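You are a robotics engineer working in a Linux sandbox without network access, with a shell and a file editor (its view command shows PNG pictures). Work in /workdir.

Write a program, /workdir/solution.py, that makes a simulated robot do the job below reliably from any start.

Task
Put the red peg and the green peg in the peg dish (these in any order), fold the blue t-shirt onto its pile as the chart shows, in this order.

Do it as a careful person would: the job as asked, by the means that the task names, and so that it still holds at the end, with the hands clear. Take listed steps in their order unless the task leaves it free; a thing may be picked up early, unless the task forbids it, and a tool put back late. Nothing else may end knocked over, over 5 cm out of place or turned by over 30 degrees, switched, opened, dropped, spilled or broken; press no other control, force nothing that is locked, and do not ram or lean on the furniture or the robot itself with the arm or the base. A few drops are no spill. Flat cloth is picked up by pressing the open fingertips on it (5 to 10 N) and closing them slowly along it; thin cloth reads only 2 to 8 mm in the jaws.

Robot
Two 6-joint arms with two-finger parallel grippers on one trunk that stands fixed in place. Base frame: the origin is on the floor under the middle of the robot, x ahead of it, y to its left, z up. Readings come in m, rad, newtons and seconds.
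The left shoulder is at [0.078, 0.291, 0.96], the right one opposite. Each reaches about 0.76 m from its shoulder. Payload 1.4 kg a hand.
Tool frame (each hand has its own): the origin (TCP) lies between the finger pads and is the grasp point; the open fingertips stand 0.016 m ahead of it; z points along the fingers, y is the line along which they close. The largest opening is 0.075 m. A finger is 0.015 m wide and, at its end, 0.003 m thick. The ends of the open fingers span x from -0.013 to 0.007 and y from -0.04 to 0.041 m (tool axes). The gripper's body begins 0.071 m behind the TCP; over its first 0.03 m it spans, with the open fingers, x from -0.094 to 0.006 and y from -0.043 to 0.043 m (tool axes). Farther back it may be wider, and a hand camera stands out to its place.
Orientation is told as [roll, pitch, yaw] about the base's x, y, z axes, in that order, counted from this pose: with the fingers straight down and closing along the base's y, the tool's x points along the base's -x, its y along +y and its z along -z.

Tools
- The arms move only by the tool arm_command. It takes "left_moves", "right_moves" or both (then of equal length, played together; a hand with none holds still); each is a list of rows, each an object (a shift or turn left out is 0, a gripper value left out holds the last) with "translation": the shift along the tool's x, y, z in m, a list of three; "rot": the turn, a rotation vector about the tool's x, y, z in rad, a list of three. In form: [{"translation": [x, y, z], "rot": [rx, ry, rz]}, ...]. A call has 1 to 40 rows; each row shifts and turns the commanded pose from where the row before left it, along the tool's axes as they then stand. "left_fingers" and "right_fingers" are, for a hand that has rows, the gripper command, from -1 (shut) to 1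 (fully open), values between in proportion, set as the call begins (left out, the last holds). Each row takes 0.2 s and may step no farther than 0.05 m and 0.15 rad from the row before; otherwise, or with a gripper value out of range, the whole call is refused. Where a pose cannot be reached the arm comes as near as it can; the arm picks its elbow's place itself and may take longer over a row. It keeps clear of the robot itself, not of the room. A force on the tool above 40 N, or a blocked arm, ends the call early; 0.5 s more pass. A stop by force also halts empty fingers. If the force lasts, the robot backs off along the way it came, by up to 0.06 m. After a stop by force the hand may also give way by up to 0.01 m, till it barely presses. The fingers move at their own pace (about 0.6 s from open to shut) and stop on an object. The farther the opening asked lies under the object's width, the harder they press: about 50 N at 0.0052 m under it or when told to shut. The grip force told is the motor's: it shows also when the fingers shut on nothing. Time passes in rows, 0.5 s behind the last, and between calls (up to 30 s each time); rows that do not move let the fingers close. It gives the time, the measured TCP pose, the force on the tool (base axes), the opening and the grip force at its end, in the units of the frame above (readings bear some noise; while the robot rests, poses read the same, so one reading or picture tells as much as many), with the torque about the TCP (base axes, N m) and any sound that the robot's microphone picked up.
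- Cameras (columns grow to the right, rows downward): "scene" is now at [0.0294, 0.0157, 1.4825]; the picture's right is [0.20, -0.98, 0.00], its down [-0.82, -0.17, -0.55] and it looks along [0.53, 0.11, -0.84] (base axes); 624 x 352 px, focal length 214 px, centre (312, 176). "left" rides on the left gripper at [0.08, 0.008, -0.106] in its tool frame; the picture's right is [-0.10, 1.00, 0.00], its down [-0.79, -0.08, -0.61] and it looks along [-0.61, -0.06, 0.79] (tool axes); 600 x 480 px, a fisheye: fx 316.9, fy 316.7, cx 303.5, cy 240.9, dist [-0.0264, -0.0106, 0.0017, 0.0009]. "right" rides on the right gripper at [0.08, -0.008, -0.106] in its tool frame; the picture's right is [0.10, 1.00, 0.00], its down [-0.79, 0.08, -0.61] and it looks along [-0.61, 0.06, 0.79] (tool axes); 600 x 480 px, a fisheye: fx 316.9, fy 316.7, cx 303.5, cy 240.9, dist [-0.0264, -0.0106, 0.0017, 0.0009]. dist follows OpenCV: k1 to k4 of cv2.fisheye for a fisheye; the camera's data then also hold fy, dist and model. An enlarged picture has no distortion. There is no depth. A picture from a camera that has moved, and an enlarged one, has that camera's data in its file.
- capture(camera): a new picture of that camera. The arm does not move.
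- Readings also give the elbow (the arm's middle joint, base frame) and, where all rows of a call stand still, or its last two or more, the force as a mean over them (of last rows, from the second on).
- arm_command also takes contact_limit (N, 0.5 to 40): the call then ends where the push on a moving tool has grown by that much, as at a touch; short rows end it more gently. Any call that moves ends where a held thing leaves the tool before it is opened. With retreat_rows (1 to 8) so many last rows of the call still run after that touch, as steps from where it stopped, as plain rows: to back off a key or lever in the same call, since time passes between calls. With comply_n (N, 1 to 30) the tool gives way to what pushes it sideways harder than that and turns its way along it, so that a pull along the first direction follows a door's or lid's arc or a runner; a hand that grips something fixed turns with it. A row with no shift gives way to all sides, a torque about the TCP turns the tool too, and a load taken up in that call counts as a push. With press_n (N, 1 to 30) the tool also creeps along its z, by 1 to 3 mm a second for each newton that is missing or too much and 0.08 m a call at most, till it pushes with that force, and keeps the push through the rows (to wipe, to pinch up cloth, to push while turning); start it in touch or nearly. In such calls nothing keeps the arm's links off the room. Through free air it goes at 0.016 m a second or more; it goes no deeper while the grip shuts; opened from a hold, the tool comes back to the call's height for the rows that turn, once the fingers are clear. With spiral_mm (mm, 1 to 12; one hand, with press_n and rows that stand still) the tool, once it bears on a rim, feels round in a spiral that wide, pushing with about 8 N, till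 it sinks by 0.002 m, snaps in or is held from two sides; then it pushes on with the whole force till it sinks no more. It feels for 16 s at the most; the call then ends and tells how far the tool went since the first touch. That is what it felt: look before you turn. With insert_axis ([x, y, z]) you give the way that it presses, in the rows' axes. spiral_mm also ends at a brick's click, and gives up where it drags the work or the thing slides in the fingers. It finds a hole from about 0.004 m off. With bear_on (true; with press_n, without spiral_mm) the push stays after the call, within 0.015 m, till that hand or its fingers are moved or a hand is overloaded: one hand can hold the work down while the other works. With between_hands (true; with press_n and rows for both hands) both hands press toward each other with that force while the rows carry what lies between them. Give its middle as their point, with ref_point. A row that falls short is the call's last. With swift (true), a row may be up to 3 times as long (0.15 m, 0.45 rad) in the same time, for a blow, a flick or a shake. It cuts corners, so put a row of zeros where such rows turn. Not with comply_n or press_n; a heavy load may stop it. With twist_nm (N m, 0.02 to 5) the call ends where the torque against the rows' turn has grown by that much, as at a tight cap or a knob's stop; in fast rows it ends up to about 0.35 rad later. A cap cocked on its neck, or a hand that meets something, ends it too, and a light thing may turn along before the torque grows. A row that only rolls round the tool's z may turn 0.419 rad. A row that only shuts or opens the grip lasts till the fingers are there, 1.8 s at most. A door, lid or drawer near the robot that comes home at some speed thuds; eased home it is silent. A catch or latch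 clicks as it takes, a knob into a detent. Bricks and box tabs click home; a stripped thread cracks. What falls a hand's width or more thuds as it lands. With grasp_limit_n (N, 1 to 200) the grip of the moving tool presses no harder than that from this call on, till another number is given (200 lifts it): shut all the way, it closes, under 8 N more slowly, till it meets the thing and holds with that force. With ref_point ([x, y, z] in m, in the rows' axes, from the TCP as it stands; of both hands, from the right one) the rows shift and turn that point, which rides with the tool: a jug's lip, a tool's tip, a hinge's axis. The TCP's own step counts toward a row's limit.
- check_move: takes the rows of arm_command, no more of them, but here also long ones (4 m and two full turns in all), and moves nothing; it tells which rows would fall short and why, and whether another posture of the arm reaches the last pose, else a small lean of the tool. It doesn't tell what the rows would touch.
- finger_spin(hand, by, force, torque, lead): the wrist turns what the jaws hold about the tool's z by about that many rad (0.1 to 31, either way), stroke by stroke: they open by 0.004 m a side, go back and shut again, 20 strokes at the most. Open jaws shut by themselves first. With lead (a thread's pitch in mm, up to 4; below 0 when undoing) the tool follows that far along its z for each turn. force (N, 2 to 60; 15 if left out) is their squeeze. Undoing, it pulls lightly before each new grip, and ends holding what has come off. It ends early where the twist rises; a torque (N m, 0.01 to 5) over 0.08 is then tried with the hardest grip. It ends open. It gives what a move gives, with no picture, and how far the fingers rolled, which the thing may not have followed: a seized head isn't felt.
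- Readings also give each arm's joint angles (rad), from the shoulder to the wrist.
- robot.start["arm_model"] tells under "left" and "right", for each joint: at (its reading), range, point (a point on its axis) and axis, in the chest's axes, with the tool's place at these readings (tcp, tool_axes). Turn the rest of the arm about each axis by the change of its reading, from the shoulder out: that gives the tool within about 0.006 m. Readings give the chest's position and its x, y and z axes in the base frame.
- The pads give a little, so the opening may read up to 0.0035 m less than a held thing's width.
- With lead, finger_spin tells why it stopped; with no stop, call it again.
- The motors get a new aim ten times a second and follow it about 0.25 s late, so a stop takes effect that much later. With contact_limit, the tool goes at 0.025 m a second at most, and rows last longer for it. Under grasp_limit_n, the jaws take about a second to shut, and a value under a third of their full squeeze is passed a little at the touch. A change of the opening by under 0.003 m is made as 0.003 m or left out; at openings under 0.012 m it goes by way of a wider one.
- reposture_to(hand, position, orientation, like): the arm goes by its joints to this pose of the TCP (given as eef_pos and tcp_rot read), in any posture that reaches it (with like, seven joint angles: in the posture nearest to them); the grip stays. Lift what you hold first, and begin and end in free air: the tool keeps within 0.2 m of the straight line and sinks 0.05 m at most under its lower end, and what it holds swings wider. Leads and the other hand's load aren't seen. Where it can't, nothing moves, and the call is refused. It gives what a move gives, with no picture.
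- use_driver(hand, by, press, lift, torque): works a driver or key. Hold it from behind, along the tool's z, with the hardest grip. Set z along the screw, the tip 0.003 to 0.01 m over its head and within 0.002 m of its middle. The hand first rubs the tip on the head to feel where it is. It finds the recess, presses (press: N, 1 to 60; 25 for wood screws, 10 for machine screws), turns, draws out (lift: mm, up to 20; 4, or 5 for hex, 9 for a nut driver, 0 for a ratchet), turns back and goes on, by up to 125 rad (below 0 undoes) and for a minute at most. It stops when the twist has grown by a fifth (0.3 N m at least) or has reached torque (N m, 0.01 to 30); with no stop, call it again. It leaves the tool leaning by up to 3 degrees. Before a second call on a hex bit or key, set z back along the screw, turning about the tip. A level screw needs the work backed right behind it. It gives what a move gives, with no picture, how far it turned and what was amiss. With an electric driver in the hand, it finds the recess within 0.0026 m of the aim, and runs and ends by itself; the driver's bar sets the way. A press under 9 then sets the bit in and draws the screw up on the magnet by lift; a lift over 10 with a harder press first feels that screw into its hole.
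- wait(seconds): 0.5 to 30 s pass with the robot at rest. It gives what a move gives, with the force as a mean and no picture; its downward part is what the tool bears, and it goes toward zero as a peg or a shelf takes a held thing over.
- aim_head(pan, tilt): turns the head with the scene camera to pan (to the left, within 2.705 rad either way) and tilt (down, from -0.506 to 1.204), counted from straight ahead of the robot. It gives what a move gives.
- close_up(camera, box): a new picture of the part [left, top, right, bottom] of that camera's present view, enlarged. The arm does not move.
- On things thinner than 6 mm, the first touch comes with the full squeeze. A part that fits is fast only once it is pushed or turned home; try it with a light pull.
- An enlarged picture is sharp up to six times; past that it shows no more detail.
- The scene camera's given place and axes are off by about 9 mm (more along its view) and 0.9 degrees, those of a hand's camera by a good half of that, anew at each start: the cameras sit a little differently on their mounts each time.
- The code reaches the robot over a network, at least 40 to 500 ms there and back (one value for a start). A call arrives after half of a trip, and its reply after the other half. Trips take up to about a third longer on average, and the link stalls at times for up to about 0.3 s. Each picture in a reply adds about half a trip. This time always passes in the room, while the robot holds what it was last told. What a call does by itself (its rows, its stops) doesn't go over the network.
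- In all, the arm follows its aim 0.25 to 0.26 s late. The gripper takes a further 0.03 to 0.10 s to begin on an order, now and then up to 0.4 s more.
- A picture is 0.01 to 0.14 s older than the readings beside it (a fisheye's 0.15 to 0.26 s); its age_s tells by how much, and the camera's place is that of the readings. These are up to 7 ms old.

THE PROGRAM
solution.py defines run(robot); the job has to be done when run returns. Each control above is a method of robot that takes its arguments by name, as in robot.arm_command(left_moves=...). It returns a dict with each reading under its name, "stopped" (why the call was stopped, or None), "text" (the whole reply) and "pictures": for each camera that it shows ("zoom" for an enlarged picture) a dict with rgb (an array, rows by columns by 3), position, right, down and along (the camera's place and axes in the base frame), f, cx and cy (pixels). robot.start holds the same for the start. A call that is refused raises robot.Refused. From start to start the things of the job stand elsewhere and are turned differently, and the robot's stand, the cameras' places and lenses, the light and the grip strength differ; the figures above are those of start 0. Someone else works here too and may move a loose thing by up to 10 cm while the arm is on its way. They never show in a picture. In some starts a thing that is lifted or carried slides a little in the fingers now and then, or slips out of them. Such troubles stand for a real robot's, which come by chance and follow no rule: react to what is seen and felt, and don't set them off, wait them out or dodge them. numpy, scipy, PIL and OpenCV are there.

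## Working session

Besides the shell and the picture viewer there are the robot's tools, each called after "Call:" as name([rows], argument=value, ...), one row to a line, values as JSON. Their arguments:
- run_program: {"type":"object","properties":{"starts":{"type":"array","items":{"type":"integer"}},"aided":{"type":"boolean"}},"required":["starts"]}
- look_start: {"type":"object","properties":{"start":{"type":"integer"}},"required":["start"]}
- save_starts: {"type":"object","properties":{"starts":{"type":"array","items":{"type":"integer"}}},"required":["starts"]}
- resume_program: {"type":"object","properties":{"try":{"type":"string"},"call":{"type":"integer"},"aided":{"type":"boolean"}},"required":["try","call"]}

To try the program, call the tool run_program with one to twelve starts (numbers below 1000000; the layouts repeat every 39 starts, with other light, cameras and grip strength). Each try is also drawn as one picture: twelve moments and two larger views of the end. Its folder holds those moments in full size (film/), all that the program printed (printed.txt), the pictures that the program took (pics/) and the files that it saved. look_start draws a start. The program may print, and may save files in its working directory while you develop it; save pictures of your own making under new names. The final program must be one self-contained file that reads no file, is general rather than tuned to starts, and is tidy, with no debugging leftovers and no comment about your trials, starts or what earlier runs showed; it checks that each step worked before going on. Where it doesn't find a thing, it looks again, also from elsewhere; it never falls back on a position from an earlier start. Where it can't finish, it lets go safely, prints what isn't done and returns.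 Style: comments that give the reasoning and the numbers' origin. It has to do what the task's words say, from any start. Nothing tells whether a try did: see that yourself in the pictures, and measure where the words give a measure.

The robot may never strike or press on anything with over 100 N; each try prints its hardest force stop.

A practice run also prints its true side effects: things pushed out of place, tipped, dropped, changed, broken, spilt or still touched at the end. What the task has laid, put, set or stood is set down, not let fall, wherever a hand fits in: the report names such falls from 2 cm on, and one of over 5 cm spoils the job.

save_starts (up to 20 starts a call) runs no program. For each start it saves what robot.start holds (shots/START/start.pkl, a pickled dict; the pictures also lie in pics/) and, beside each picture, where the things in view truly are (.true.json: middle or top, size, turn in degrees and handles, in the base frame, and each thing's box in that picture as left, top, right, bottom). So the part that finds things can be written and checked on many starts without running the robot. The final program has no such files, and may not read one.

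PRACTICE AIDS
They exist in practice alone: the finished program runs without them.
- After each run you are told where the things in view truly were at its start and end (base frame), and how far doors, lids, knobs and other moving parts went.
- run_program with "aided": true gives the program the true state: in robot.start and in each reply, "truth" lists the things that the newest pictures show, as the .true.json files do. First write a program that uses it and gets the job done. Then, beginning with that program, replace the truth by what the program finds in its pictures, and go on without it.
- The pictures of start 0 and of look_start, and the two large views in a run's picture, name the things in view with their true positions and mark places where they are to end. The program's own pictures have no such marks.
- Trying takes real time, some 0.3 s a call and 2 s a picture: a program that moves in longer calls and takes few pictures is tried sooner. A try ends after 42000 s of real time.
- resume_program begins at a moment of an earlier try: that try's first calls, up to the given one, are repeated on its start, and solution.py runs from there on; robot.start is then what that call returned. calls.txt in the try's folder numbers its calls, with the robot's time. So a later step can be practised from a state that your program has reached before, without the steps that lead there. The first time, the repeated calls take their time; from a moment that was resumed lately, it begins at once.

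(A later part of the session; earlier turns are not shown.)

```bash
cd /workdir; ls; wc -l p/*.py e.py; cat e.py; cat p/i_fold.py
```

```text
build.sh
e.py
e1.py
e2.py
e3.py
e4.py
e5.py
emu.sh
old
p
pics
rep.sh
runs
shots
sim
solution.py
src
start0
tools
view
    61 p/a_head.py
   101 p/b_kin.py
   196 p/c_plan.py
   230 p/d_see.py
   201 p/e_arms.py
   150 p/f_pegs.py
   216 p/f_push.py
   163 p/g_cloth.py
   334 p/h_spread.py
   222 p/i_fold.py
    24 p/j_run.py
    36 e.py
  1934 total
ROUNDS, PEEK, CAP, ATTEMPTS = (4 if "EMU" in globals() else 10), False, 90, 1
import types
def zoom(body, pile, tag):
    body.park(); body.scene(pile.middle + 0.17 * heading(np.arange(8) * np.pi / 4)); tell(body, tag); slabs(body)
_far = fold_far_side
def fold_far_side(*a):
    globals().update(PEEK=True, CAP=140); return _far(*a)
_hem = fold_hem_up
def fold_hem_up(*a):
    globals().update(TOLERANCE=0.07); return _hem(*a)
def side_look(body, pile):
    """hand-camera views of the pile from low angles"""
    goals = {}
    for hand in BOTH:
        tip = at_height(pile.middle + [-0.1, 0.17 * SIDE[hand]], PILE_TOP + 0.09)
        q = inverse(hand, tip, tool_axes(-0.9 * SIDE[hand], 1.0))
        if np.all(q > JOINT_MIN) and np.all(q < JOINT_MAX): goals[hand] = q
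    with contextlib.suppress(Trouble):
        body.transit(goals, opening=FULL_OPENING); peek(body, goals)
    body.park()
def main(robot):
    emu = "EMU" in globals(); flat = _os.environ.get('FLAT')
    if not flat and robot.start.get('t', 9) is not None and robot.start.get('t', 9) < 1: return _run(robot)
    if emu:
        for k, p in enumerate(EMU.pegs): p[0][:2] = np.array(EMU.L['dish'][:2]) + [0, 0.04 * k - 0.02]
    body = resumed(robot); table = Table(body); stage = Stage(body, table)
    if emu and flat:
        globals().update(TOLERANCE=0.06, ROUNDS=5)
        stage.clear(); EMU.cl.place(stage.at(0.01), bearing(int(flat) * stage.along), False); EMU.cl.settle(0.2)
        fold_shirt(body, stage)
    else:
        globals().update(PEEK=True, CAP=60)
        if area(stage.shirt()) > 0.06:
            turn_round(body, stage, fold_hem_up(body, stage, types.SimpleNamespace(hem_hand=1, up=np.array([0.05, 1.0]))))
        with_retry(put_on_pile, body, stage)
    note('TRUTH', true(body)); side_look(body, stage.pile); note('ALL DONE')
# ---------------------------------------------------------------- folding the shirt
INSET = 0.017           # pinches lie this far inside an edge, so that both fingertips are on the cloth
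BENDS = 0.048           # the bend at a fold and that under the fingers take up this much of a flap
HEM_SHORT = -0.006
SCOOP_OPENING = 0.06    # the upper finger passes over the folded shirt, which is up to 0.045 m high


def fold_over(body, ways, thickness, lean, turning):
    """Carry what the hands hold over an arc, by {hand: vector}, onto cloth of some thickness.

    The ridge in the fingers stays upright while the flap turns over, so the edge ends curled back.
    To keep that curl plain and open, the fingers lean back, and the turning hands take on the
    mirror image of their grips.
    """
    arc = np.array([[0.08, 0, 0.4], [0.24, 0, 0.8], [0.5, 0, 1], [0.77, 0.3, 0.9], [0.96, 0.7, 0.45], [1, 1, 0]])
    stops = {hand: at_height(body.tip(hand)[:2] + arc[:, :1] * way,
                             TABLE + 0.005 + arc[:, 1:] @ [thickness, np.clip(0.35 * length(way), 0.04, 0.11)])
             for hand, way in ways.items()}
    spins = [2 * wrap(bearing(ways[hand]) - bearing(body.pinched[hand][:, 1]), np.pi) * (hand in turning) for hand in BOTH]
    carry(body, stops, 0.2, [np.c_[np.minimum(np.arange(1, 7) / 4.6, 1) * spin, np.outer(lean * arc[:, 0], unit(ways[LEFT]))]
                             for spin in np.clip(spins, -1.3, 1.3)])
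    look(body, 'folded'); peek(body, BOTH)  #dev


def fold_far_side(body, stage):
    """Fold the far side in by its hem corner and its sleeve, as far out on that as the hand reaches."""
    lie = Lie(stage.shirt(), stage)
    if not lie.neat:
        raise Slip('the shirt does not lie flat')
    sleeve_hand = 1 - lie.hem_hand
    corner = chord(lie.cloth, lie.at(0.12, 0.2), lie.up)[0] + 0.028 * lie.up
    corner = chord(lie.cloth, corner, lie.out)[1] - INSET * lie.out
    spots = [lie.at(out, up) for out, up in np.linspace([0.245, 0.305], [0.18, 0.335], 8)]
    spots = [within(lie.cloth, spot, 0.02 * (k == 0)) for k, spot in enumerate(spots)]
    picks = [(spot, bearing(lie.out) + 0.6 * SIDE[sleeve_hand], 0.5) for spot in spots]
    sleeve = next((pick for pick in picks if reaches(body, sleeve_hand, *pick)), picks[-1])
    points = pinch(body, lie.cloth, {lie.hem_hand: (corner, bearing(lie.out), 0.4), sleeve_hand: sleeve})
    # Soft folds bulge, most at the shoulder, so they are made tight. A flap of less than 0.078 m springs open.
    widths = {lie.hem_hand: np.clip((corner - lie.fold) @ lie.inward + INSET - 0.078, 0.158, 0.172), sleeve_hand: FOLDED_WIDTH - 0.02}
    note('far fold: widths', widths, 'points', {hand: (point - lie.fold) @ lie.inward for hand, point in points.items()})  #dev
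    fold_over(body, {hand: (BENDS - 2 * ((point - lie.fold) @ lie.inward - widths[hand])) * lie.inward
                     for hand, point in points.items()}, 0.018, 0.85, BOTH)
    withdraw(body, BOTH)
    return lie


def lower_corners(cloth, up, inset=INSET):
    """Picks at the two corners of the end opposite to up, the one nearer to the robot first,
    each with the side on which it lies; then the way up, the width and the length."""
    middle, up, wide, long = box_of(cloth, up)
    aside = across(up) * np.sign(across(up) @ middle)
    sides = chord(cloth, middle - (long / 2 - 0.035) * up, aside)
    sides += np.outer([1, -1], aside) * np.clip((length(sides[1] - sides[0]) - 0.14) / 2, 0.01, inset)      # two hands need 0.14 m
    corners = [chord(cloth, side, up)[0] + inset * up for side in sides]
    note('box', middle, np.degrees(bearing(up)), 'size', wide, long, 'fill', area(cloth) / wide / long, 'widths', np.array([length(np.diff(chord(cloth, middle + a * long * up, aside), axis=0))[0] for a in (-0.42, -0.2, 0, 0.2, 0.38)]))  #dev
    return corners, np.sign(across(up) @ aside) * np.array([-1, 1]), middle, up, wide, long


def fold_hem_up(body, stage, lie):
    """Fold the hem of the strip up to the shoulders; the hand that has to reach across takes the near corner."""
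    cloth = stage.shirt(0.008)
    corners, sides, middle, up, wide, long = lower_corners(cloth, lie.up)
    if abs(wide - FOLDED_WIDTH) > TOLERANCE or abs(long - SHIRT_LENGTH) > 2 * TOLERANCE:
        raise Slip('the sides are not folded in neatly')
    hands = (1 - lie.hem_hand, lie.hem_hand)
    points = pinch(body, cloth, {hand: (corner, bearing(up) - 0.6 * side, 0.4) for hand, corner, side in zip(hands, corners, sides)},
                   TABLE + 0.006)
    fold_over(body, {hand: (2 * (middle - points[hand]) @ up - HEM_SHORT - BENDS) * up + 0.004 * side * across(up)
                     for hand, side in zip(hands, sides)}, 0.022, 0.0, [lie.hem_hand])
    withdraw(body, BOTH, [0.06 * up] * 2)
    return up


def turn_round(body, stage, up):
    """Slide the folded shirt round till its collar points at the robot and the hands get at its sides."""
    goal = stage.middle + 0.03 * stage.along
    goal += stage.out * min(0.45 - goal @ stage.out, sample(distance_to(stage.table.chart), goal) - 0.165)
    for tries in range(3):
        middle, up, wide, long = box_of(stage.shirt(0.012), up)
        note('package', middle, np.degrees(bearing(up)), 'size', wide, long, 'goal', goal)  #dev
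        if abs(wide - FOLDED_WIDTH) > TOLERANCE or abs(long - FOLDED_LENGTH) > 1.5 * TOLERANCE:
            raise Slip('the hem is not folded up neatly')
        if tries == 2 or length(middle - goal) < 0.025 and up @ stage.out < -0.985:
            return
        draw(body, (middle, bearing(-up)), (goal, bearing(stage.out)), TABLE + 0.008, 8.0)
        up = -stage.out


def fetch_pile(stage, package):
    """Draw the pile to where both hands reach its sides, as near to its own place as can be."""
    pile, free = stage.pile, np.minimum(distance_to(package | stage.dish.map), stage.table.depth + 0.125)

    def cost(middle, angle):
        gap = sample(free, placed(pile.border[::4], middle, angle)).min(-1)
        wrists = placed(np.outer(SIDE, [0, 0.225]) + [0.095, 0], middle, angle)
        return (0.05 * pile.from_home(middle, angle) + 0.3 * beyond(np.abs(wrap(angle - bearing(stage.out))) - 0.05)
                + 2 * beyond(0.125 - gap) + beyond(0.39 - middle[..., 0])
                + beyond(length(wrists - WAIST[:, :2]) - 0.56).sum(-1)
                + beyond(0.11 - sample(distance_to(stage.table.chart), wrists)).sum(-1))

    pile.beside = package
    pile.locate()
    pile.drag(cost)
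    pile.beside = np.zeros(MAP_SHAPE, bool)


def from_side(hand, way, slant, lean, roll):
    """Tool axes for a hand at its side of something that lies along a way.

    The fingers point inward, by slant also along that way, and lean from the upright. Unless
    they are rolled, one lies under the other, and the camera is on the side toward the way.
    """
    slant, lean, roll = (a[..., None] for a in np.broadcast_arrays(slant, lean, roll))
    inward = at_height(heading(way + SIDE[hand] * (slant[..., 0] - np.pi / 2)), 0.0)
    z, level = np.sin(lean) * inward - np.cos(lean) * UP, SIDE[hand] * np.cross(UP, inward)
    x = np.cos(roll) * level - SIDE[hand] * np.sin(roll) * np.cross(z, level)
    return np.stack([x, np.cross(z, x), z], -1)


def scoop(body, edges, way):
    """Slide one finger of each hand under a side of the folded shirt, and shut the jaws on all its layers.

    The fingers lie as flat as they can, and rolled so far back that they can turn it over.
    Returns their slant, lean and roll.
    """
    shapes = np.array(list(itertools.product(np.linspace(0.1, 0.8, 8), np.linspace(0.7, 1.1, 9), np.linspace(0, 0.5, 6))))
    paths, chosen = {}, []
    for hand in BOTH:
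        axes = from_side(hand, way, *shapes.T)
        inward = axes[:, :2, 2] / (axes[:, :2, 2] @ across(heading(way)) * -SIDE[hand])[:, None]
        lower = at_height(edges[hand] + body.offset(hand) + np.array([-0.017, 0.016])[:, None, None] * inward, TABLE + 0.002)
        q = inverse(hand, lower + SCOOP_OPENING / 2 * axes[..., 1] * np.sign(axes[:, 2:, 1]), axes)
        spare = np.minimum(q - JOINT_MIN, JOINT_MAX - q).min((0, 2))
        free = body.room.clearance(forward(hand, q)[2]).min((0, 2))
        cost = (shapes - [0.1, 1.05, 0]) ** 2 @ [1, 4, 3] + 4 * beyond(0.06 - spare) + 30 * beyond(2 * MARGIN - free)
        best = np.argmin(np.where((spare > 0) & (free > MARGIN / 2), cost, np.inf))
        note('scoop', hand, shapes[best], 'spare', spare[best], 'free', free[best], 'cost', cost[best])  #dev
        if spare[best] < 0 or free[best] < MARGIN / 2:
            raise Blocked('the sides of the folded shirt are out of reach')
        paths[hand] = q[:, best]
        chosen.append(shapes[best])
    body.transit({hand: shifted(hand, path[0], 0.06 * UP) for hand, path in paths.items()}, opening=SCOOP_OPENING)
    peek(body, BOTH)  #dev
    tips = {hand: forward(hand, path)[0] for hand, path in paths.items()}
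    body.press({hand: track[0] for hand, track in tips.items()}, 3.0)
    # A fingertip that is pushed along the table digs in, so it only feels for the height and then rises a little.
    ends = {hand: body.tip(hand) + track[1] - track[0] for hand, track in tips.items()}
    for rise in (0.005, 0.009, 0.014):
        body.lead({hand: np.array([body.tip(hand) + 0.002 * UP, end + rise * UP]) for hand, end in ends.items()}, speed=0.05, contact_limit=15)
        note('slid', {hand: body.tip(hand) - end for hand, end in ends.items()})  #dev
        if not body.reading['stopped']:
            break
    peek(body, BOTH)  #dev
    body.fingers(BOTH, 0.0)
    peek(body, BOTH); note('scoop reads', body.opening(LEFT), body.opening(RIGHT)); look(body, 'scooped')  #dev
    check_hold(body, BOTH)
    return chosen


def put_on_pile(body, stage):
    """Take the folded shirt by its sides, with shoulders and hem together, and turn it over onto the pile."""
    pile, cloth = stage.pile, stage.shirt(0.012)
    middle, down, wide, long = box_of(cloth, stage.out)
    fetch_pile(stage, cloth)
    edges = chord(grown(cloth, 0.004), middle - (long / 2 - 0.05) * down, -across(down)) - np.outer(SIDE, 0.004 * across(down))
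    shapes = scoop(body, edges, bearing(down))
    start, offset = (body.tip(LEFT) + body.tip(RIGHT))[:2] / 2, (body.offset(LEFT) + body.offset(RIGHT)) / 2
    hung = long / 2 + (middle + offset - start) @ down
    spread, collar = spread_of(body) + 0.025, heading(pile.angle)
    end = pile.middle + offset + (hung - long / 2) * collar
    # Each stop is the place between the hands, their height, and how far the shirt has turned over.
    stops = np.array([[*start, body.tip(LEFT)[2], 0.0],
                      [*start + 0.005 * down, TABLE + 0.07, 0.15],
                      [*start + 0.02 * down, TABLE + hung - 0.02, 0.36],
                      [*start + 0.02 * down, PILE_TOP + hung + 0.03, 0.5],
                      [*end - (hung + 0.015) * collar, PILE_TOP + hung + 0.03, 0.5],
                      [*end - (hung + 0.015) * collar, PILE_TOP + hung + 0.008, 0.5],
                      [*end - (hung - 0.01) * collar, PILE_TOP + hung - 0.012, 0.56],
                      [*end - (0.45 * hung + 0.008) * collar, PILE_TOP + 0.7 * hung, 0.72],
                      [*end - (0.12 * hung + 0.006) * collar, PILE_TOP + 0.35 * hung, 0.88],
                      [*end, PILE_TOP + 0.024, 0.97]])
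    later = np.arange(len(stops)) > 3
    stops = finer(np.c_[stops, bearing(down) + wrap(pile.angle - bearing(down)) * later])
    tracks = {hand: at_height(stops[:, :2] + SIDE[hand] * spread / 2 * across(heading(stops[:, 4])), stops[:, 2]) for hand in BOTH}
    axes = {hand: from_side(hand, stops[:, 4], slant + (0.15 * hand - slant) * stops[:, 3], lean + (1.1 - lean) * stops[:, 3], roll + (np.pi - roll) * stops[:, 3])
            for hand, (slant, lean, roll) in enumerate(shapes)}
    note('hung', hung, 'spread', spread, 'end', end)  #dev
    with body.room.touching('pile'):
        for part in (slice(0, 16), slice(16, None)):
            body.lead({hand: track[part] for hand, track in tracks.items()}, 0.04, {hand: a[part] for hand, a in axes.items()}, speed=0.2)
            look(body, 'package'); peek(body, BOTH)  #dev
            check_hold(body, BOTH)
        withdraw(body, BOTH, 0.06 * np.outer(SIDE, across(collar)))
    pile.top = PILE_TOP + 0.025
    body.room.put('pile', pile.map, pile.top)
    body.scene(pile.middle + 0.17 * heading(np.arange(8) * np.pi / 4)); tell(body, 'ON PILE'); note('pile was', pile.middle, np.degrees(pile.angle)); slabs(body)  #dev


def with_retry(step, body, stage, *more):
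    """Each step first checks how the shirt lies, so one that slipped can simply be begun again."""
    for last in (False, True):
        try:
            return step(body, stage, *more)
        except Slip as slip:
            note('SLIP', slip)  #dev
            put_down(body, stage)
            if last:
                raise


def fold_shirt(body, stage):
    for _ in range(ATTEMPTS):
        stage.clear()
        spread_out(body, stage)
        with contextlib.suppress(Slip):
            lie = with_retry(fold_far_side, body, stage)
            up = with_retry(fold_hem_up, body, stage, lie)
            turn_round(body, stage, up)
            return with_retry(put_on_pile, body, stage)
    raise Trouble('the shirt is not folded')
```

```bash
cd /workdir; cat p/a_head.py p/e_arms.py p/g_cloth.py
```

```text
"""Put two pegs in their dish, then fold a crumpled t-shirt onto its pile."""
import contextlib
import itertools

import cv2
import numpy as np
from scipy import ndimage
from scipy.spatial.transform import Rotation

TABLE = 0.74                       # height of the table top, m
UP = np.array([0.0, 0.0, 1.0])
HANDS = ('left', 'right')
LEFT, RIGHT = 0, 1


class Trouble(Exception):
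    """A step that cannot be done."""


class Slip(Trouble):
    """A step that went wrong, and is worth another try."""


class Blocked(Slip):
    """A pose that the arms did not get to."""


def length(v):
    return np.sqrt(np.einsum('...i,...i', v, v))


def unit(v):
    return v / (length(v)[..., None] + 1e-12)


def heading(angle):
    return np.stack([np.cos(angle), np.sin(angle)], -1)


def bearing(v):
    return np.arctan2(v[..., 1], v[..., 0])


def across(v):
    """The level vector v turned a quarter to the left."""
    return np.stack([-v[..., 1], v[..., 0]], -1)


def beyond(values):
    return np.maximum(values, 0)


def wrap(angle, period=2 * np.pi):
    return (angle + period / 2) % period - period / 2


def at_height(xy, z):
    xy = np.asarray(xy)[..., :2]
    return np.concatenate([xy, np.broadcast_to(z, xy.shape[:-1])[..., None]], -1)


# ---------------------------------------------------------------- the robot
# Each joint trails its command by LAG_BIAS +- LAG_FRICTION (rad), by the way it last turned.
LAG_BIAS = np.array([0.0, 0.003, -0.005, 0.004, -0.001, 0.0])
LAG_FRICTION = np.array([0.004, 0.012, 0.011, 0.008, 0.006, 0.006])
PARK = np.array([inverse(hand, np.array([0.162, 0.473 * SIDE[hand], 1.024]),
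                         tool_axes(1.05 * SIDE[hand], 0.2)) for hand in BOTH])


class Body:
    """Arms and cameras: plays joint paths as rows, and takes pictures."""

    def __init__(self, robot):
        self.robot, self.reading, self.room = robot, robot.start, Room()
        self.aim = self.joints()              # what the arms were last told
        self.refusal = ''                     # the reply to the last rows, if the robot cut them short
        self.mounts = ([], [])                # measured errors of the hand cameras' places
        self.offsets = ([np.zeros(2)], [np.zeros(2)])   # where a hand found things, less where the head did
        self.pinched = [DOWN, DOWN]           # tool axes in which the held cloth lies untwisted
        for hand in BOTH:
            self._correct_mount(hand, View(robot.start['pictures'][HANDS[hand]]))

    def pose(self, hand):
        axes = Rotation.from_euler('xyz', self.reading[HANDS[hand] + '_tcp_rot']).as_matrix() @ DOWN
        return self.reading[HANDS[hand] + '_eef_pos'] + TIP * axes[:, 2], axes

    def joints(self):
        return np.array([inverse(hand, *self.pose(hand)) for hand in BOTH])

    def tip(self, hand):
        return self.pose(hand)[0]

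    def offset(self, hand):
        """Where this hand finds things, less where the head sees them."""
        return np.median(self.offsets[hand][-5:], 0)

    def opening(self, hand):
        return self.reading[HANDS[hand] + '_gripper_width']

    def force(self, hand):
        return np.array(self.reading[HANDS[hand] + '_contact_force'])

    def _send(self, path, hands, opening, **options):
        call = {}
        for hand in hands:
            tip, axes, _ = forward(hand, np.vstack([self.aim[hand], path[:, hand]]))
            back = np.swapaxes(axes[:-1], 1, 2)
            shifts = (back @ np.diff(tip - TIP * axes[..., 2], axis=0)[..., None])[..., 0]
            turns = Rotation.from_matrix(back @ axes[1:]).as_rotvec()
            call[HANDS[hand] + '_moves'] = [{'translation': shift, 'rot': turn} for shift, turn
                                            in zip(shifts.tolist(), turns.tolist())]
            if opening is not None:
                call[HANDS[hand] + '_fingers'] = float(2 * opening / FULL_OPENING - 1)
        self.reading = self.robot.arm_command(**call, **options)
        # After a stop the robot counts on from where the arms are.
        self.refusal = self.reading['text'] if 'hand out of reach' in self.reading['text'] else ''
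        done = not (self.reading['stopped'] or self.refusal)
        self.aim[hands] = (path[-1] if done else self.joints())[hands]
        for hand in hands if self.refusal else []:
            self._settle(hand)
        return done

    def _settle(self, hand):
        """Make the present pose the commanded one, which is unknown after rows that fell short."""
        self.aim[hand], name = self.joints()[hand], HANDS[hand]
        with contextlib.suppress(self.robot.Refused):
            self.reading = self.robot.reposture_to(hand=name, position=self.reading[name + '_eef_pos'],
                                                   orientation=self.reading[name + '_tcp_rot'])

    def play(self, path, hands, speed=0.24, opening=None, **options):
        """Follow a joint path from where the arms are, at one speed or one for each of its legs.

        False if a stop ended it.
        """
        hands, path = list(hands), np.array(path)
        path[1:] += LAG_BIAS + LAG_FRICTION * np.tanh(np.diff(path, axis=0) / 0.008)
        path[0] = self.aim
        knots = np.arange(len(path))
        fine = np.linspace(0, knots[-1], 8 * knots[-1] + 1)

        def along(where):
            return np.apply_along_axis(lambda q: np.interp(where, knots, q), 0, path)

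        tip, axes, _ = forward(np.array(hands), along(fine)[:, hands])
        # A row lasts 0.2 s, and may shift 0.05 m and turn 0.15 rad, or three times that if swift.
        swift = np.max(speed) > 0.245
        shift = length(np.diff(tip - TIP * axes[..., 2], axis=0))
        shift /= 0.2 * np.repeat(speed * np.ones(knots[-1]), 8)[:, None]
        turn = length(np.diff(axes, axis=0).reshape(len(fine) - 1, -1, 9)) / np.sqrt(2)
        rows = np.r_[0, np.cumsum(np.maximum(shift, turn / (0.3 if swift else 0.14)).max(1) + 1e-6)]
        path = along(np.interp(np.linspace(0, rows[-1], int(rows[-1]) + 2)[1:], rows, fine))
        if swift:
            options['swift'] = True
        return all(self._send(path[k:k + 40], hands, opening, **options)
                   for k in range(0, len(path), 40))

    def fingers(self, hands, opening, **options):
        """Open or shut the jaws. Rows that creep by a hair take less time than one that stands still."""
        self._send(self.aim + 0.0004 * np.array([1, -1, 0])[:, None, None], list(hands), opening, **options)

    def grasp(self, hand, force):
        """Shut the jaws with a limited force. They are slow at that, so wait till they rest."""
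        for _ in range(4):
            before = self.opening(hand)
            self._send(self.aim[None], [hand], 0.0, grasp_limit_n=force)
            if abs(self.opening(hand) - before) < 0.002:
                break

    def lead(self, tracks, twist=0.1, turns=None, **options):
        """Lead the tips through {hand: points}; twist tells how firmly they keep their axes."""
        path, fault = plan_carry(self.room, self.joints(), tracks, turns, twist)
        note('lead fault', fault)  #dev
        while not self.play(path, tracks, **options) and self.refusal and self._keep_wider():
            passed = np.argmin(sum(length(track - self.tip(hand)) for hand, track in tracks.items()))
            rest = {hand: track[min(passed + 1, len(track) - 1):] for hand, track in tracks.items()}
            path, options = plan_carry(self.room, self.joints(), rest)[0], {'speed': 0.15}
        self.room.wider[:] = 0

    def _keep_wider(self):
        """After a stop, keep farther from the other arm if that was in the way, else from the room."""
        self.room.wider[int('other arm' in self.refusal)] += 1.5 * MARGIN
        return self.room.wider.sum() < 4 * MARGIN

    def press(self, targets, force, opening=None):
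        """Bring the tips down to {hand: point} and push on what is there with about that force.

        The soft arm is commanded past the point; where the surface proves to be lower than
        reckoned, the force falls short and the push is renewed from where the hand has got to.
        """
        tracks = {hand: point + np.outer([0.025, 0.012, 0], UP) for hand, point in targets.items()}
        path, fault = plan_carry(self.room, self.joints(), tracks, twist=0.1)
        note('press fault', fault)  #dev
        hands, speed = list(targets), [0.2, 0.1, 0.04, 0.05]        # a faster touch is a knock
        for _ in range(3):
            pushed = [pressing(hand, path[-1, hand], force) for hand in BOTH]
            self.play([*path, pushed], hands, speed, opening)
            hands = [hand for hand in hands if not 0.75 * force < self.force(hand)[2] < force + 6]
            if not hands:
                break
            path, speed = self.joints()[None], 0.05

    def transit(self, goals, speed=0.45, **options):
        """Go to joint goals {hand: q} through free air; after a stop, by a wider way."""
        while True:
            path, fault = plan_transit(self.room, self.joints(), goals)
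            note('transit fault', fault)  #dev
            done = fault < 2 * MARGIN and self.play(path, goals, speed, **options)
            if done or not self._keep_wider():
                break
        self.room.wider[:] = 0
        if not done:
            raise Blocked('there is no free way for the arms')

    def parked(self, hand):
        return np.abs(self.aim[hand] - PARK[hand]).max() < 0.1

    def park(self, hands=BOTH):
        """Take the hands out of the scene camera's view."""
        if away := {hand: PARK[hand] for hand in hands if not self.parked(hand)}:
            self.transit(away)

    def scene(self, region=None):
        """A picture from the head, enlarged to some points on the table if they are given."""
        if region is None:
            self.wide = View(self.robot.capture(camera='scene')['pictures']['scene'])
            return self.wide
        pixels, size = self.wide.pixels(at_height(region, TABLE)), self.wide.rgb.shape[1::-1]
        box = np.clip([pixels.min(0), pixels.max(0)], 0, size).astype(int)
        return View(self.robot.close_up(camera='scene', box=box.ravel().tolist())['pictures']['zoom'])

    def hand_view(self, hand):
        """A picture from a hand, in which places compare well with that hand's readings."""
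        picture = self.robot.capture(camera=HANDS[hand])['pictures'][HANDS[hand]]
        return self._correct_mount(hand, View(picture))

    def _correct_mount(self, hand, view):
        """Shift the camera so that it sees the two fingertips where they are."""
        tip, axes = self.pose(hand)
        dark = (view.light < np.log(75)) & ~view.blue
        labels = cv2.connectedComponents(cv2.medianBlur(dark.astype(np.uint8), 5))[1]
        column, row = view.pixels(tip - 0.096 * axes[:, 2]).astype(int)
        gripper = dark & (labels == np.bincount(labels[row - 30:row, column - 40:column + 40].ravel(),
                                                dark[row - 30:row, column - 40:column + 40].ravel()).argmax())
        view.hidden = cv2.dilate((gripper | (view.light < np.log(16))).astype(np.uint8), np.ones((9, 9))) > 0
        half = self.opening(hand) / 2 + 0.0015
        tips = tip + np.array([[0.005, -half, 0], [0.005, half, 0]]) @ axes.T
        expected, seen = view.pixels(tips), []
        for column, row in expected.astype(int):
            rows, columns = np.nonzero(gripper[row - 45:row + 40, column - 35:column + 35])
            if len(rows) and 0 < rows.min() and np.count_nonzero(rows < rows.min() + 8) < 90:
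                seen.append([column - 35 + columns[rows < rows.min() + 3].mean(), row - 45 + rows.min()])
        if half > 0.018 and len(seen) == 2 and length(np.diff(seen - expected, axis=0)[0]) < 16:
            rays = view.rays(seen)
            off_ray = np.eye(3) - rays[:, :, None] * rays[:, None, :]
            self.mounts[hand].append(axes.T @ np.linalg.solve(
                off_ray.sum(0) + 0.02 * np.eye(3), np.einsum('kij,kj', off_ray, tips - view.position)))
            note('mount', hand, self.mounts[hand][-1] * 1000)  #dev
        if self.mounts[hand]:
            view.position += axes @ np.median(self.mounts[hand], 0)
        return view


# ---------------------------------------------------------------- handling cloth
PINCH_OPENING, PINCH_FORCE = 0.04, 6.0    # the ridge between the jaws is half the opening high
PINCH_TILT = 0.45                         # fingers that lean more slide over the cloth
PINCH_REACH = 0.565                       # from the waist, with that tilt
HOVER = 0.07                              # fingertips pass over any fold at this height


def within(cloth, tip, least=0.022):
    """The point nearest to a tip of the cloth at which both fingertips are on it."""
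    inner = MAP_POINTS[grown(cloth, -0.014)]
    gaps = length(inner - tip)
    return inner[np.argmin(np.where(gaps > least, gaps, 1))]


def chord(cloth, point, direction):
    """The first and the last place at which a line through a point lies on the cloth."""
    line = point + np.arange(-0.5, 0.5, CELL / 2)[:, None] * direction
    line = line[sample(cloth.astype(float), line) > 0.5]
    if not len(line):
        raise Slip('the shirt does not lie as it should')
    return line[[0, -1]]


def seen_shift(view, cloth, point, guess, level):
    """How far the cloth round a point lies, in a hand's view, from where a map has it."""
    near = CELL * np.stack(np.mgrid[-32:33, -32:33], -1)
    around = point + guess + CELL * np.stack(np.mgrid[-50:51, -50:51], -1)
    shape = sample(cloth.astype(float), point + near)
    weight = np.exp(-(length(near) / 0.045) ** 2)
    blue = sample(cloth_map(view, level).astype(float), around)
    known = view.on_level(level, ~view.hidden, points=around)[0]
    misfit = sum(cv2.matchTemplate(a.astype(np.float32), b.astype(np.float32), cv2.TM_CCORR)
                 for a, b in ((known * blue, weight * (1 - shape)), (known * (1 - blue), weight * shape)))
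    shifts = CELL * np.stack(np.mgrid[-18:19, -18:19], -1)
    misfit = misfit / weight.sum() + 20 * length(shifts) ** 2       # along a straight edge, stay
    note('shift', guess + shifts.reshape(-1, 2)[np.argmin(misfit)], 'misfit', misfit.min())  #dev
    return guess + shifts.reshape(-1, 2)[np.argmin(misfit)]


def reaches(body, hand, point, closing, slack):
    """Whether a hand can pinch there; a grip that tilts too much or is hemmed in costs more than 2."""
    return np.any(grips(body.room, hand, at_height(point + body.offset(hand), TABLE), closing, slack, PINCH_TILT)[0] < 2)


def hover(body, cloth, picks, level, height=HOVER, tilt=PINCH_TILT, opening=PINCH_OPENING):
    """Hold the hands over {hand: (point of a map, direction of the jaws' travel, slack of that)}.

    Each hand's camera then tells where that hand has the point, which is added to its offsets.
    Returns the places at which the hands touch the table there.
    """
    options = [(np.zeros(1), q[None]) for q in body.joints()]
    for hand, (point, closing, slack) in picks.items():
        options[hand] = grips(body.room, hand, at_height(point + body.offset(hand), level - 0.003),
                              closing, slack, tilt)
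    for wider in (0, 1.5 * MARGIN, 3 * MARGIN, np.inf):
        poses = best_pair(options, [height * (hand in picks) for hand in BOTH], wider)
        if poses is None:
            raise Blocked('the cloth is out of reach')
        with contextlib.suppress(Blocked):
            body.transit({hand: shifted(hand, poses[hand], height * UP) for hand in picks}, opening=opening)
            break
    places = {}
    for hand, (point, *_) in picks.items():
        guess = body.offset(hand)
        body.offsets[hand].append(seen_shift(body.hand_view(hand), cloth, point, guess, level))
        tip, body.pinched[hand], _ = forward(hand, poses[hand])
        places[hand] = tip + at_height(body.offsets[hand][-1] - guess, 0.0)
        note('hover', hand, point, 'closing', np.degrees(bearing(body.pinched[hand][:, 1])), 'tilt', np.arccos(-body.pinched[hand][2, 2]))  #dev
    return places


def pinch(body, cloth, picks, level=TABLE + 0.003, opening=PINCH_OPENING, force=PINCH_FORCE):
    """Pinch the cloth up at some picks. Returns the points of the map that the hands have come to."""
    body.press(hover(body, cloth, picks, level, opening=opening), force)
    body.fingers(picks, 0.0)
    peek(body, picks)  #dev
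    check_hold(body, picks)
    return {hand: body.tip(hand)[:2] - body.offsets[hand][-1] for hand in picks}


def holds(body, hand):
    """Shut jaws read nothing, and one fold of the shirt 0.002 m."""
    return 0.001 < body.opening(hand) < 0.025


def check_hold(body, hands):
    if not all(holds(body, hand) for hand in hands):
        raise Slip('the cloth is not in the fingers')


def finer(knots):
    """Four even steps from each row of a table to the next."""
    steps = np.linspace(0, len(knots) - 1, 4 * len(knots) - 3)[1:]
    return np.stack([np.interp(steps, np.arange(len(knots)), column) for column in knots.T], -1)


def carry(body, stops, speed=0.35, wrists=None):
    """Lead the held cloth through {hand: points}; the hands tilt as their reach requires.

    Two hands swing round their middle. They turn with the line between them, unless wrists
    tells for each hand and stop its spin about the upright and the vector by which it leans, in rad.
    """
    hands = sorted(stops)
    knots = np.stack([np.vstack([body.tip(hand), stops[hand]]) for hand in hands], 1)
    middle, half = knots.mean(1), knots[:, 0] - knots.mean(1)
    values = np.c_[middle, length(half[:, :2]), np.unwrap(bearing(half)), half[:, 2]]
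    steps = finer(values)
    half = at_height(steps[:, 3:4] * heading(steps[:, 4]), steps[:, 5])
    axes = {}
    for hand in hands:
        turns = np.c_[steps[:, 4] - values[0, 4], np.zeros((len(steps), 2))] if wrists is None else finer(np.vstack([np.zeros(3), wrists[hand]]))
        axes[hand] = np.array([leaned(turned(body.pinched[hand], turn[0]), turn[1:]) for turn in turns])
        body.pinched[hand] = turned(body.pinched[hand], turns[-1, 0])
    body.lead({hand: steps[:, :3] + sign * half for hand, sign in zip(hands, (1, -1))},
              0.012 if wrists is None else 0.04, axes, speed=speed)
    check_hold(body, hands)


def withdraw(body, hands, wipes=None):
    """Open the fingers, draw them off the ridge along their own line, and park the hands.

    Or else they wipe across the ridge by a vector, so that the rear finger lays it flat.
    """
    hands = [hand for hand in hands if not body.parked(hand)]
    if not hands:
        return
    body.fingers(hands, 0.03)
    tracks = {hand: body.tip(hand) + (np.outer([0.01, 0.03, 0.055], unit(0.3 * UP - body.pose(hand)[1][:, 2])) if wipes is None else
                                      at_height(np.outer([0.3, 0.6, 0.9, 1, 1], wipes[hand]), [0, 0, 0, 0.01, 0.05]))
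              for hand in hands}
    body.lead(tracks, 0.05, speed=0.2 if wipes is None else 0.14)
    peek(body, hands)  #dev
    body.park(hands)


def spread_of(body):
    return length(body.tip(LEFT) - body.tip(RIGHT))


def abreast(middle, way, spread):
    """Places of the two hands, some way apart, that go side by side along a way toward the robot."""
    return {hand: middle - SIDE[hand] * spread / 2 * across(way) for hand in BOTH}


def lift(body, places, height):
    """Lift the shirt clear of the table, and bring the hands to {hand: place} at a height."""
    clear = max(TABLE + 0.18, *(body.tip(hand)[2] for hand in places))
    carry(body, {hand: [at_height(body.tip(hand), clear), at_height(place, TABLE + height)]
                 for hand, place in places.items()}, speed=0.4)


def lay(body, ends, way, hung, laid, lowest=0.018, first=()):
    """Lay some length of the hanging shirt down while the hands go along a way to {hand: place}.

    The face that looks along the way goes down. The hands run ahead of the cloth at first, so
    that it leaves the table at 60 degrees and is drawn out flat. Each stop, also of those that
    come first, is a distance from the end and a height.
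    """
    stops = [*first, (laid, hung + 0.01), (laid - 0.025, hung - 0.03), (0.23 * laid, hung - 0.49 * laid), (0.0, hung - 0.92 * laid)]
    carry(body, {hand: [at_height(end - back * way, TABLE + max(height, lowest)) for back, height in stops]
                 for hand, end in ends.items()}, speed=0.3)
```

Call:
resume_program(try="032_start64", call=176, aided=true)

```text
start 64: the program ran to its end; ended at 339 s after 38 calls; force stops 0; side effects: gw tee pile was pushed out of place; picture: runs/033_start64/film.png
truly, at the start (base frame, m): peg middle [0.303, 0.389, 0.748], turned -30.0 degrees; peg dish top [0.43, 0.43, 0.744], turned -90.0 degrees; peg middle [0.252, -0.04, 0.748], turned 113.0 degrees; blue t-shirt middle [0.444, 0.131, 0.766], its own corners (two of the hem, then the upper outer ends) [[0.461, 0.121, 0.741], [0.437, 0.184, 0.741], [0.422, 0.223, 0.745], [0.497, 0.047, 0.741]], the middle of its top edge [0.464, 0.244, 0.741], 24% lying open; peg dish middle [0.43, 0.43, 0.755], turned -90.0 degrees; folded blue t-shirt middle [0.479, -0.333, 0.771], turned -83.0 degrees
truly, at the end (base frame, m): peg middle [0.428, 0.412, 0.752], turned 0.0 degrees; peg dish top [0.43, 0.431, 0.744], turned -90.0 degrees; peg middle [0.421, 0.452, 0.752], turned -179.0 degrees; blue t-shirt middle [0.373, -0.302, 0.803], its own corners (two of the hem, then the upper outer ends) [[0.484, -0.229, 0.804], [0.488, -0.313, 0.79], [0.347, -0.32, 0.829], [0.387, -0.312, 0.796]], the middle of its top edge [0.385, -0.38, 0.807], 24% lying open; folded blue t-shirt middle [0.392, -0.293, 0.771], turned -90.0 degrees; peg dish middle [0.43, 0.431, 0.755], turned -90.0 degrees; folded blue t-shirt middle [0.401, -0.297, 0.75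], turned -91.0 degrees
```

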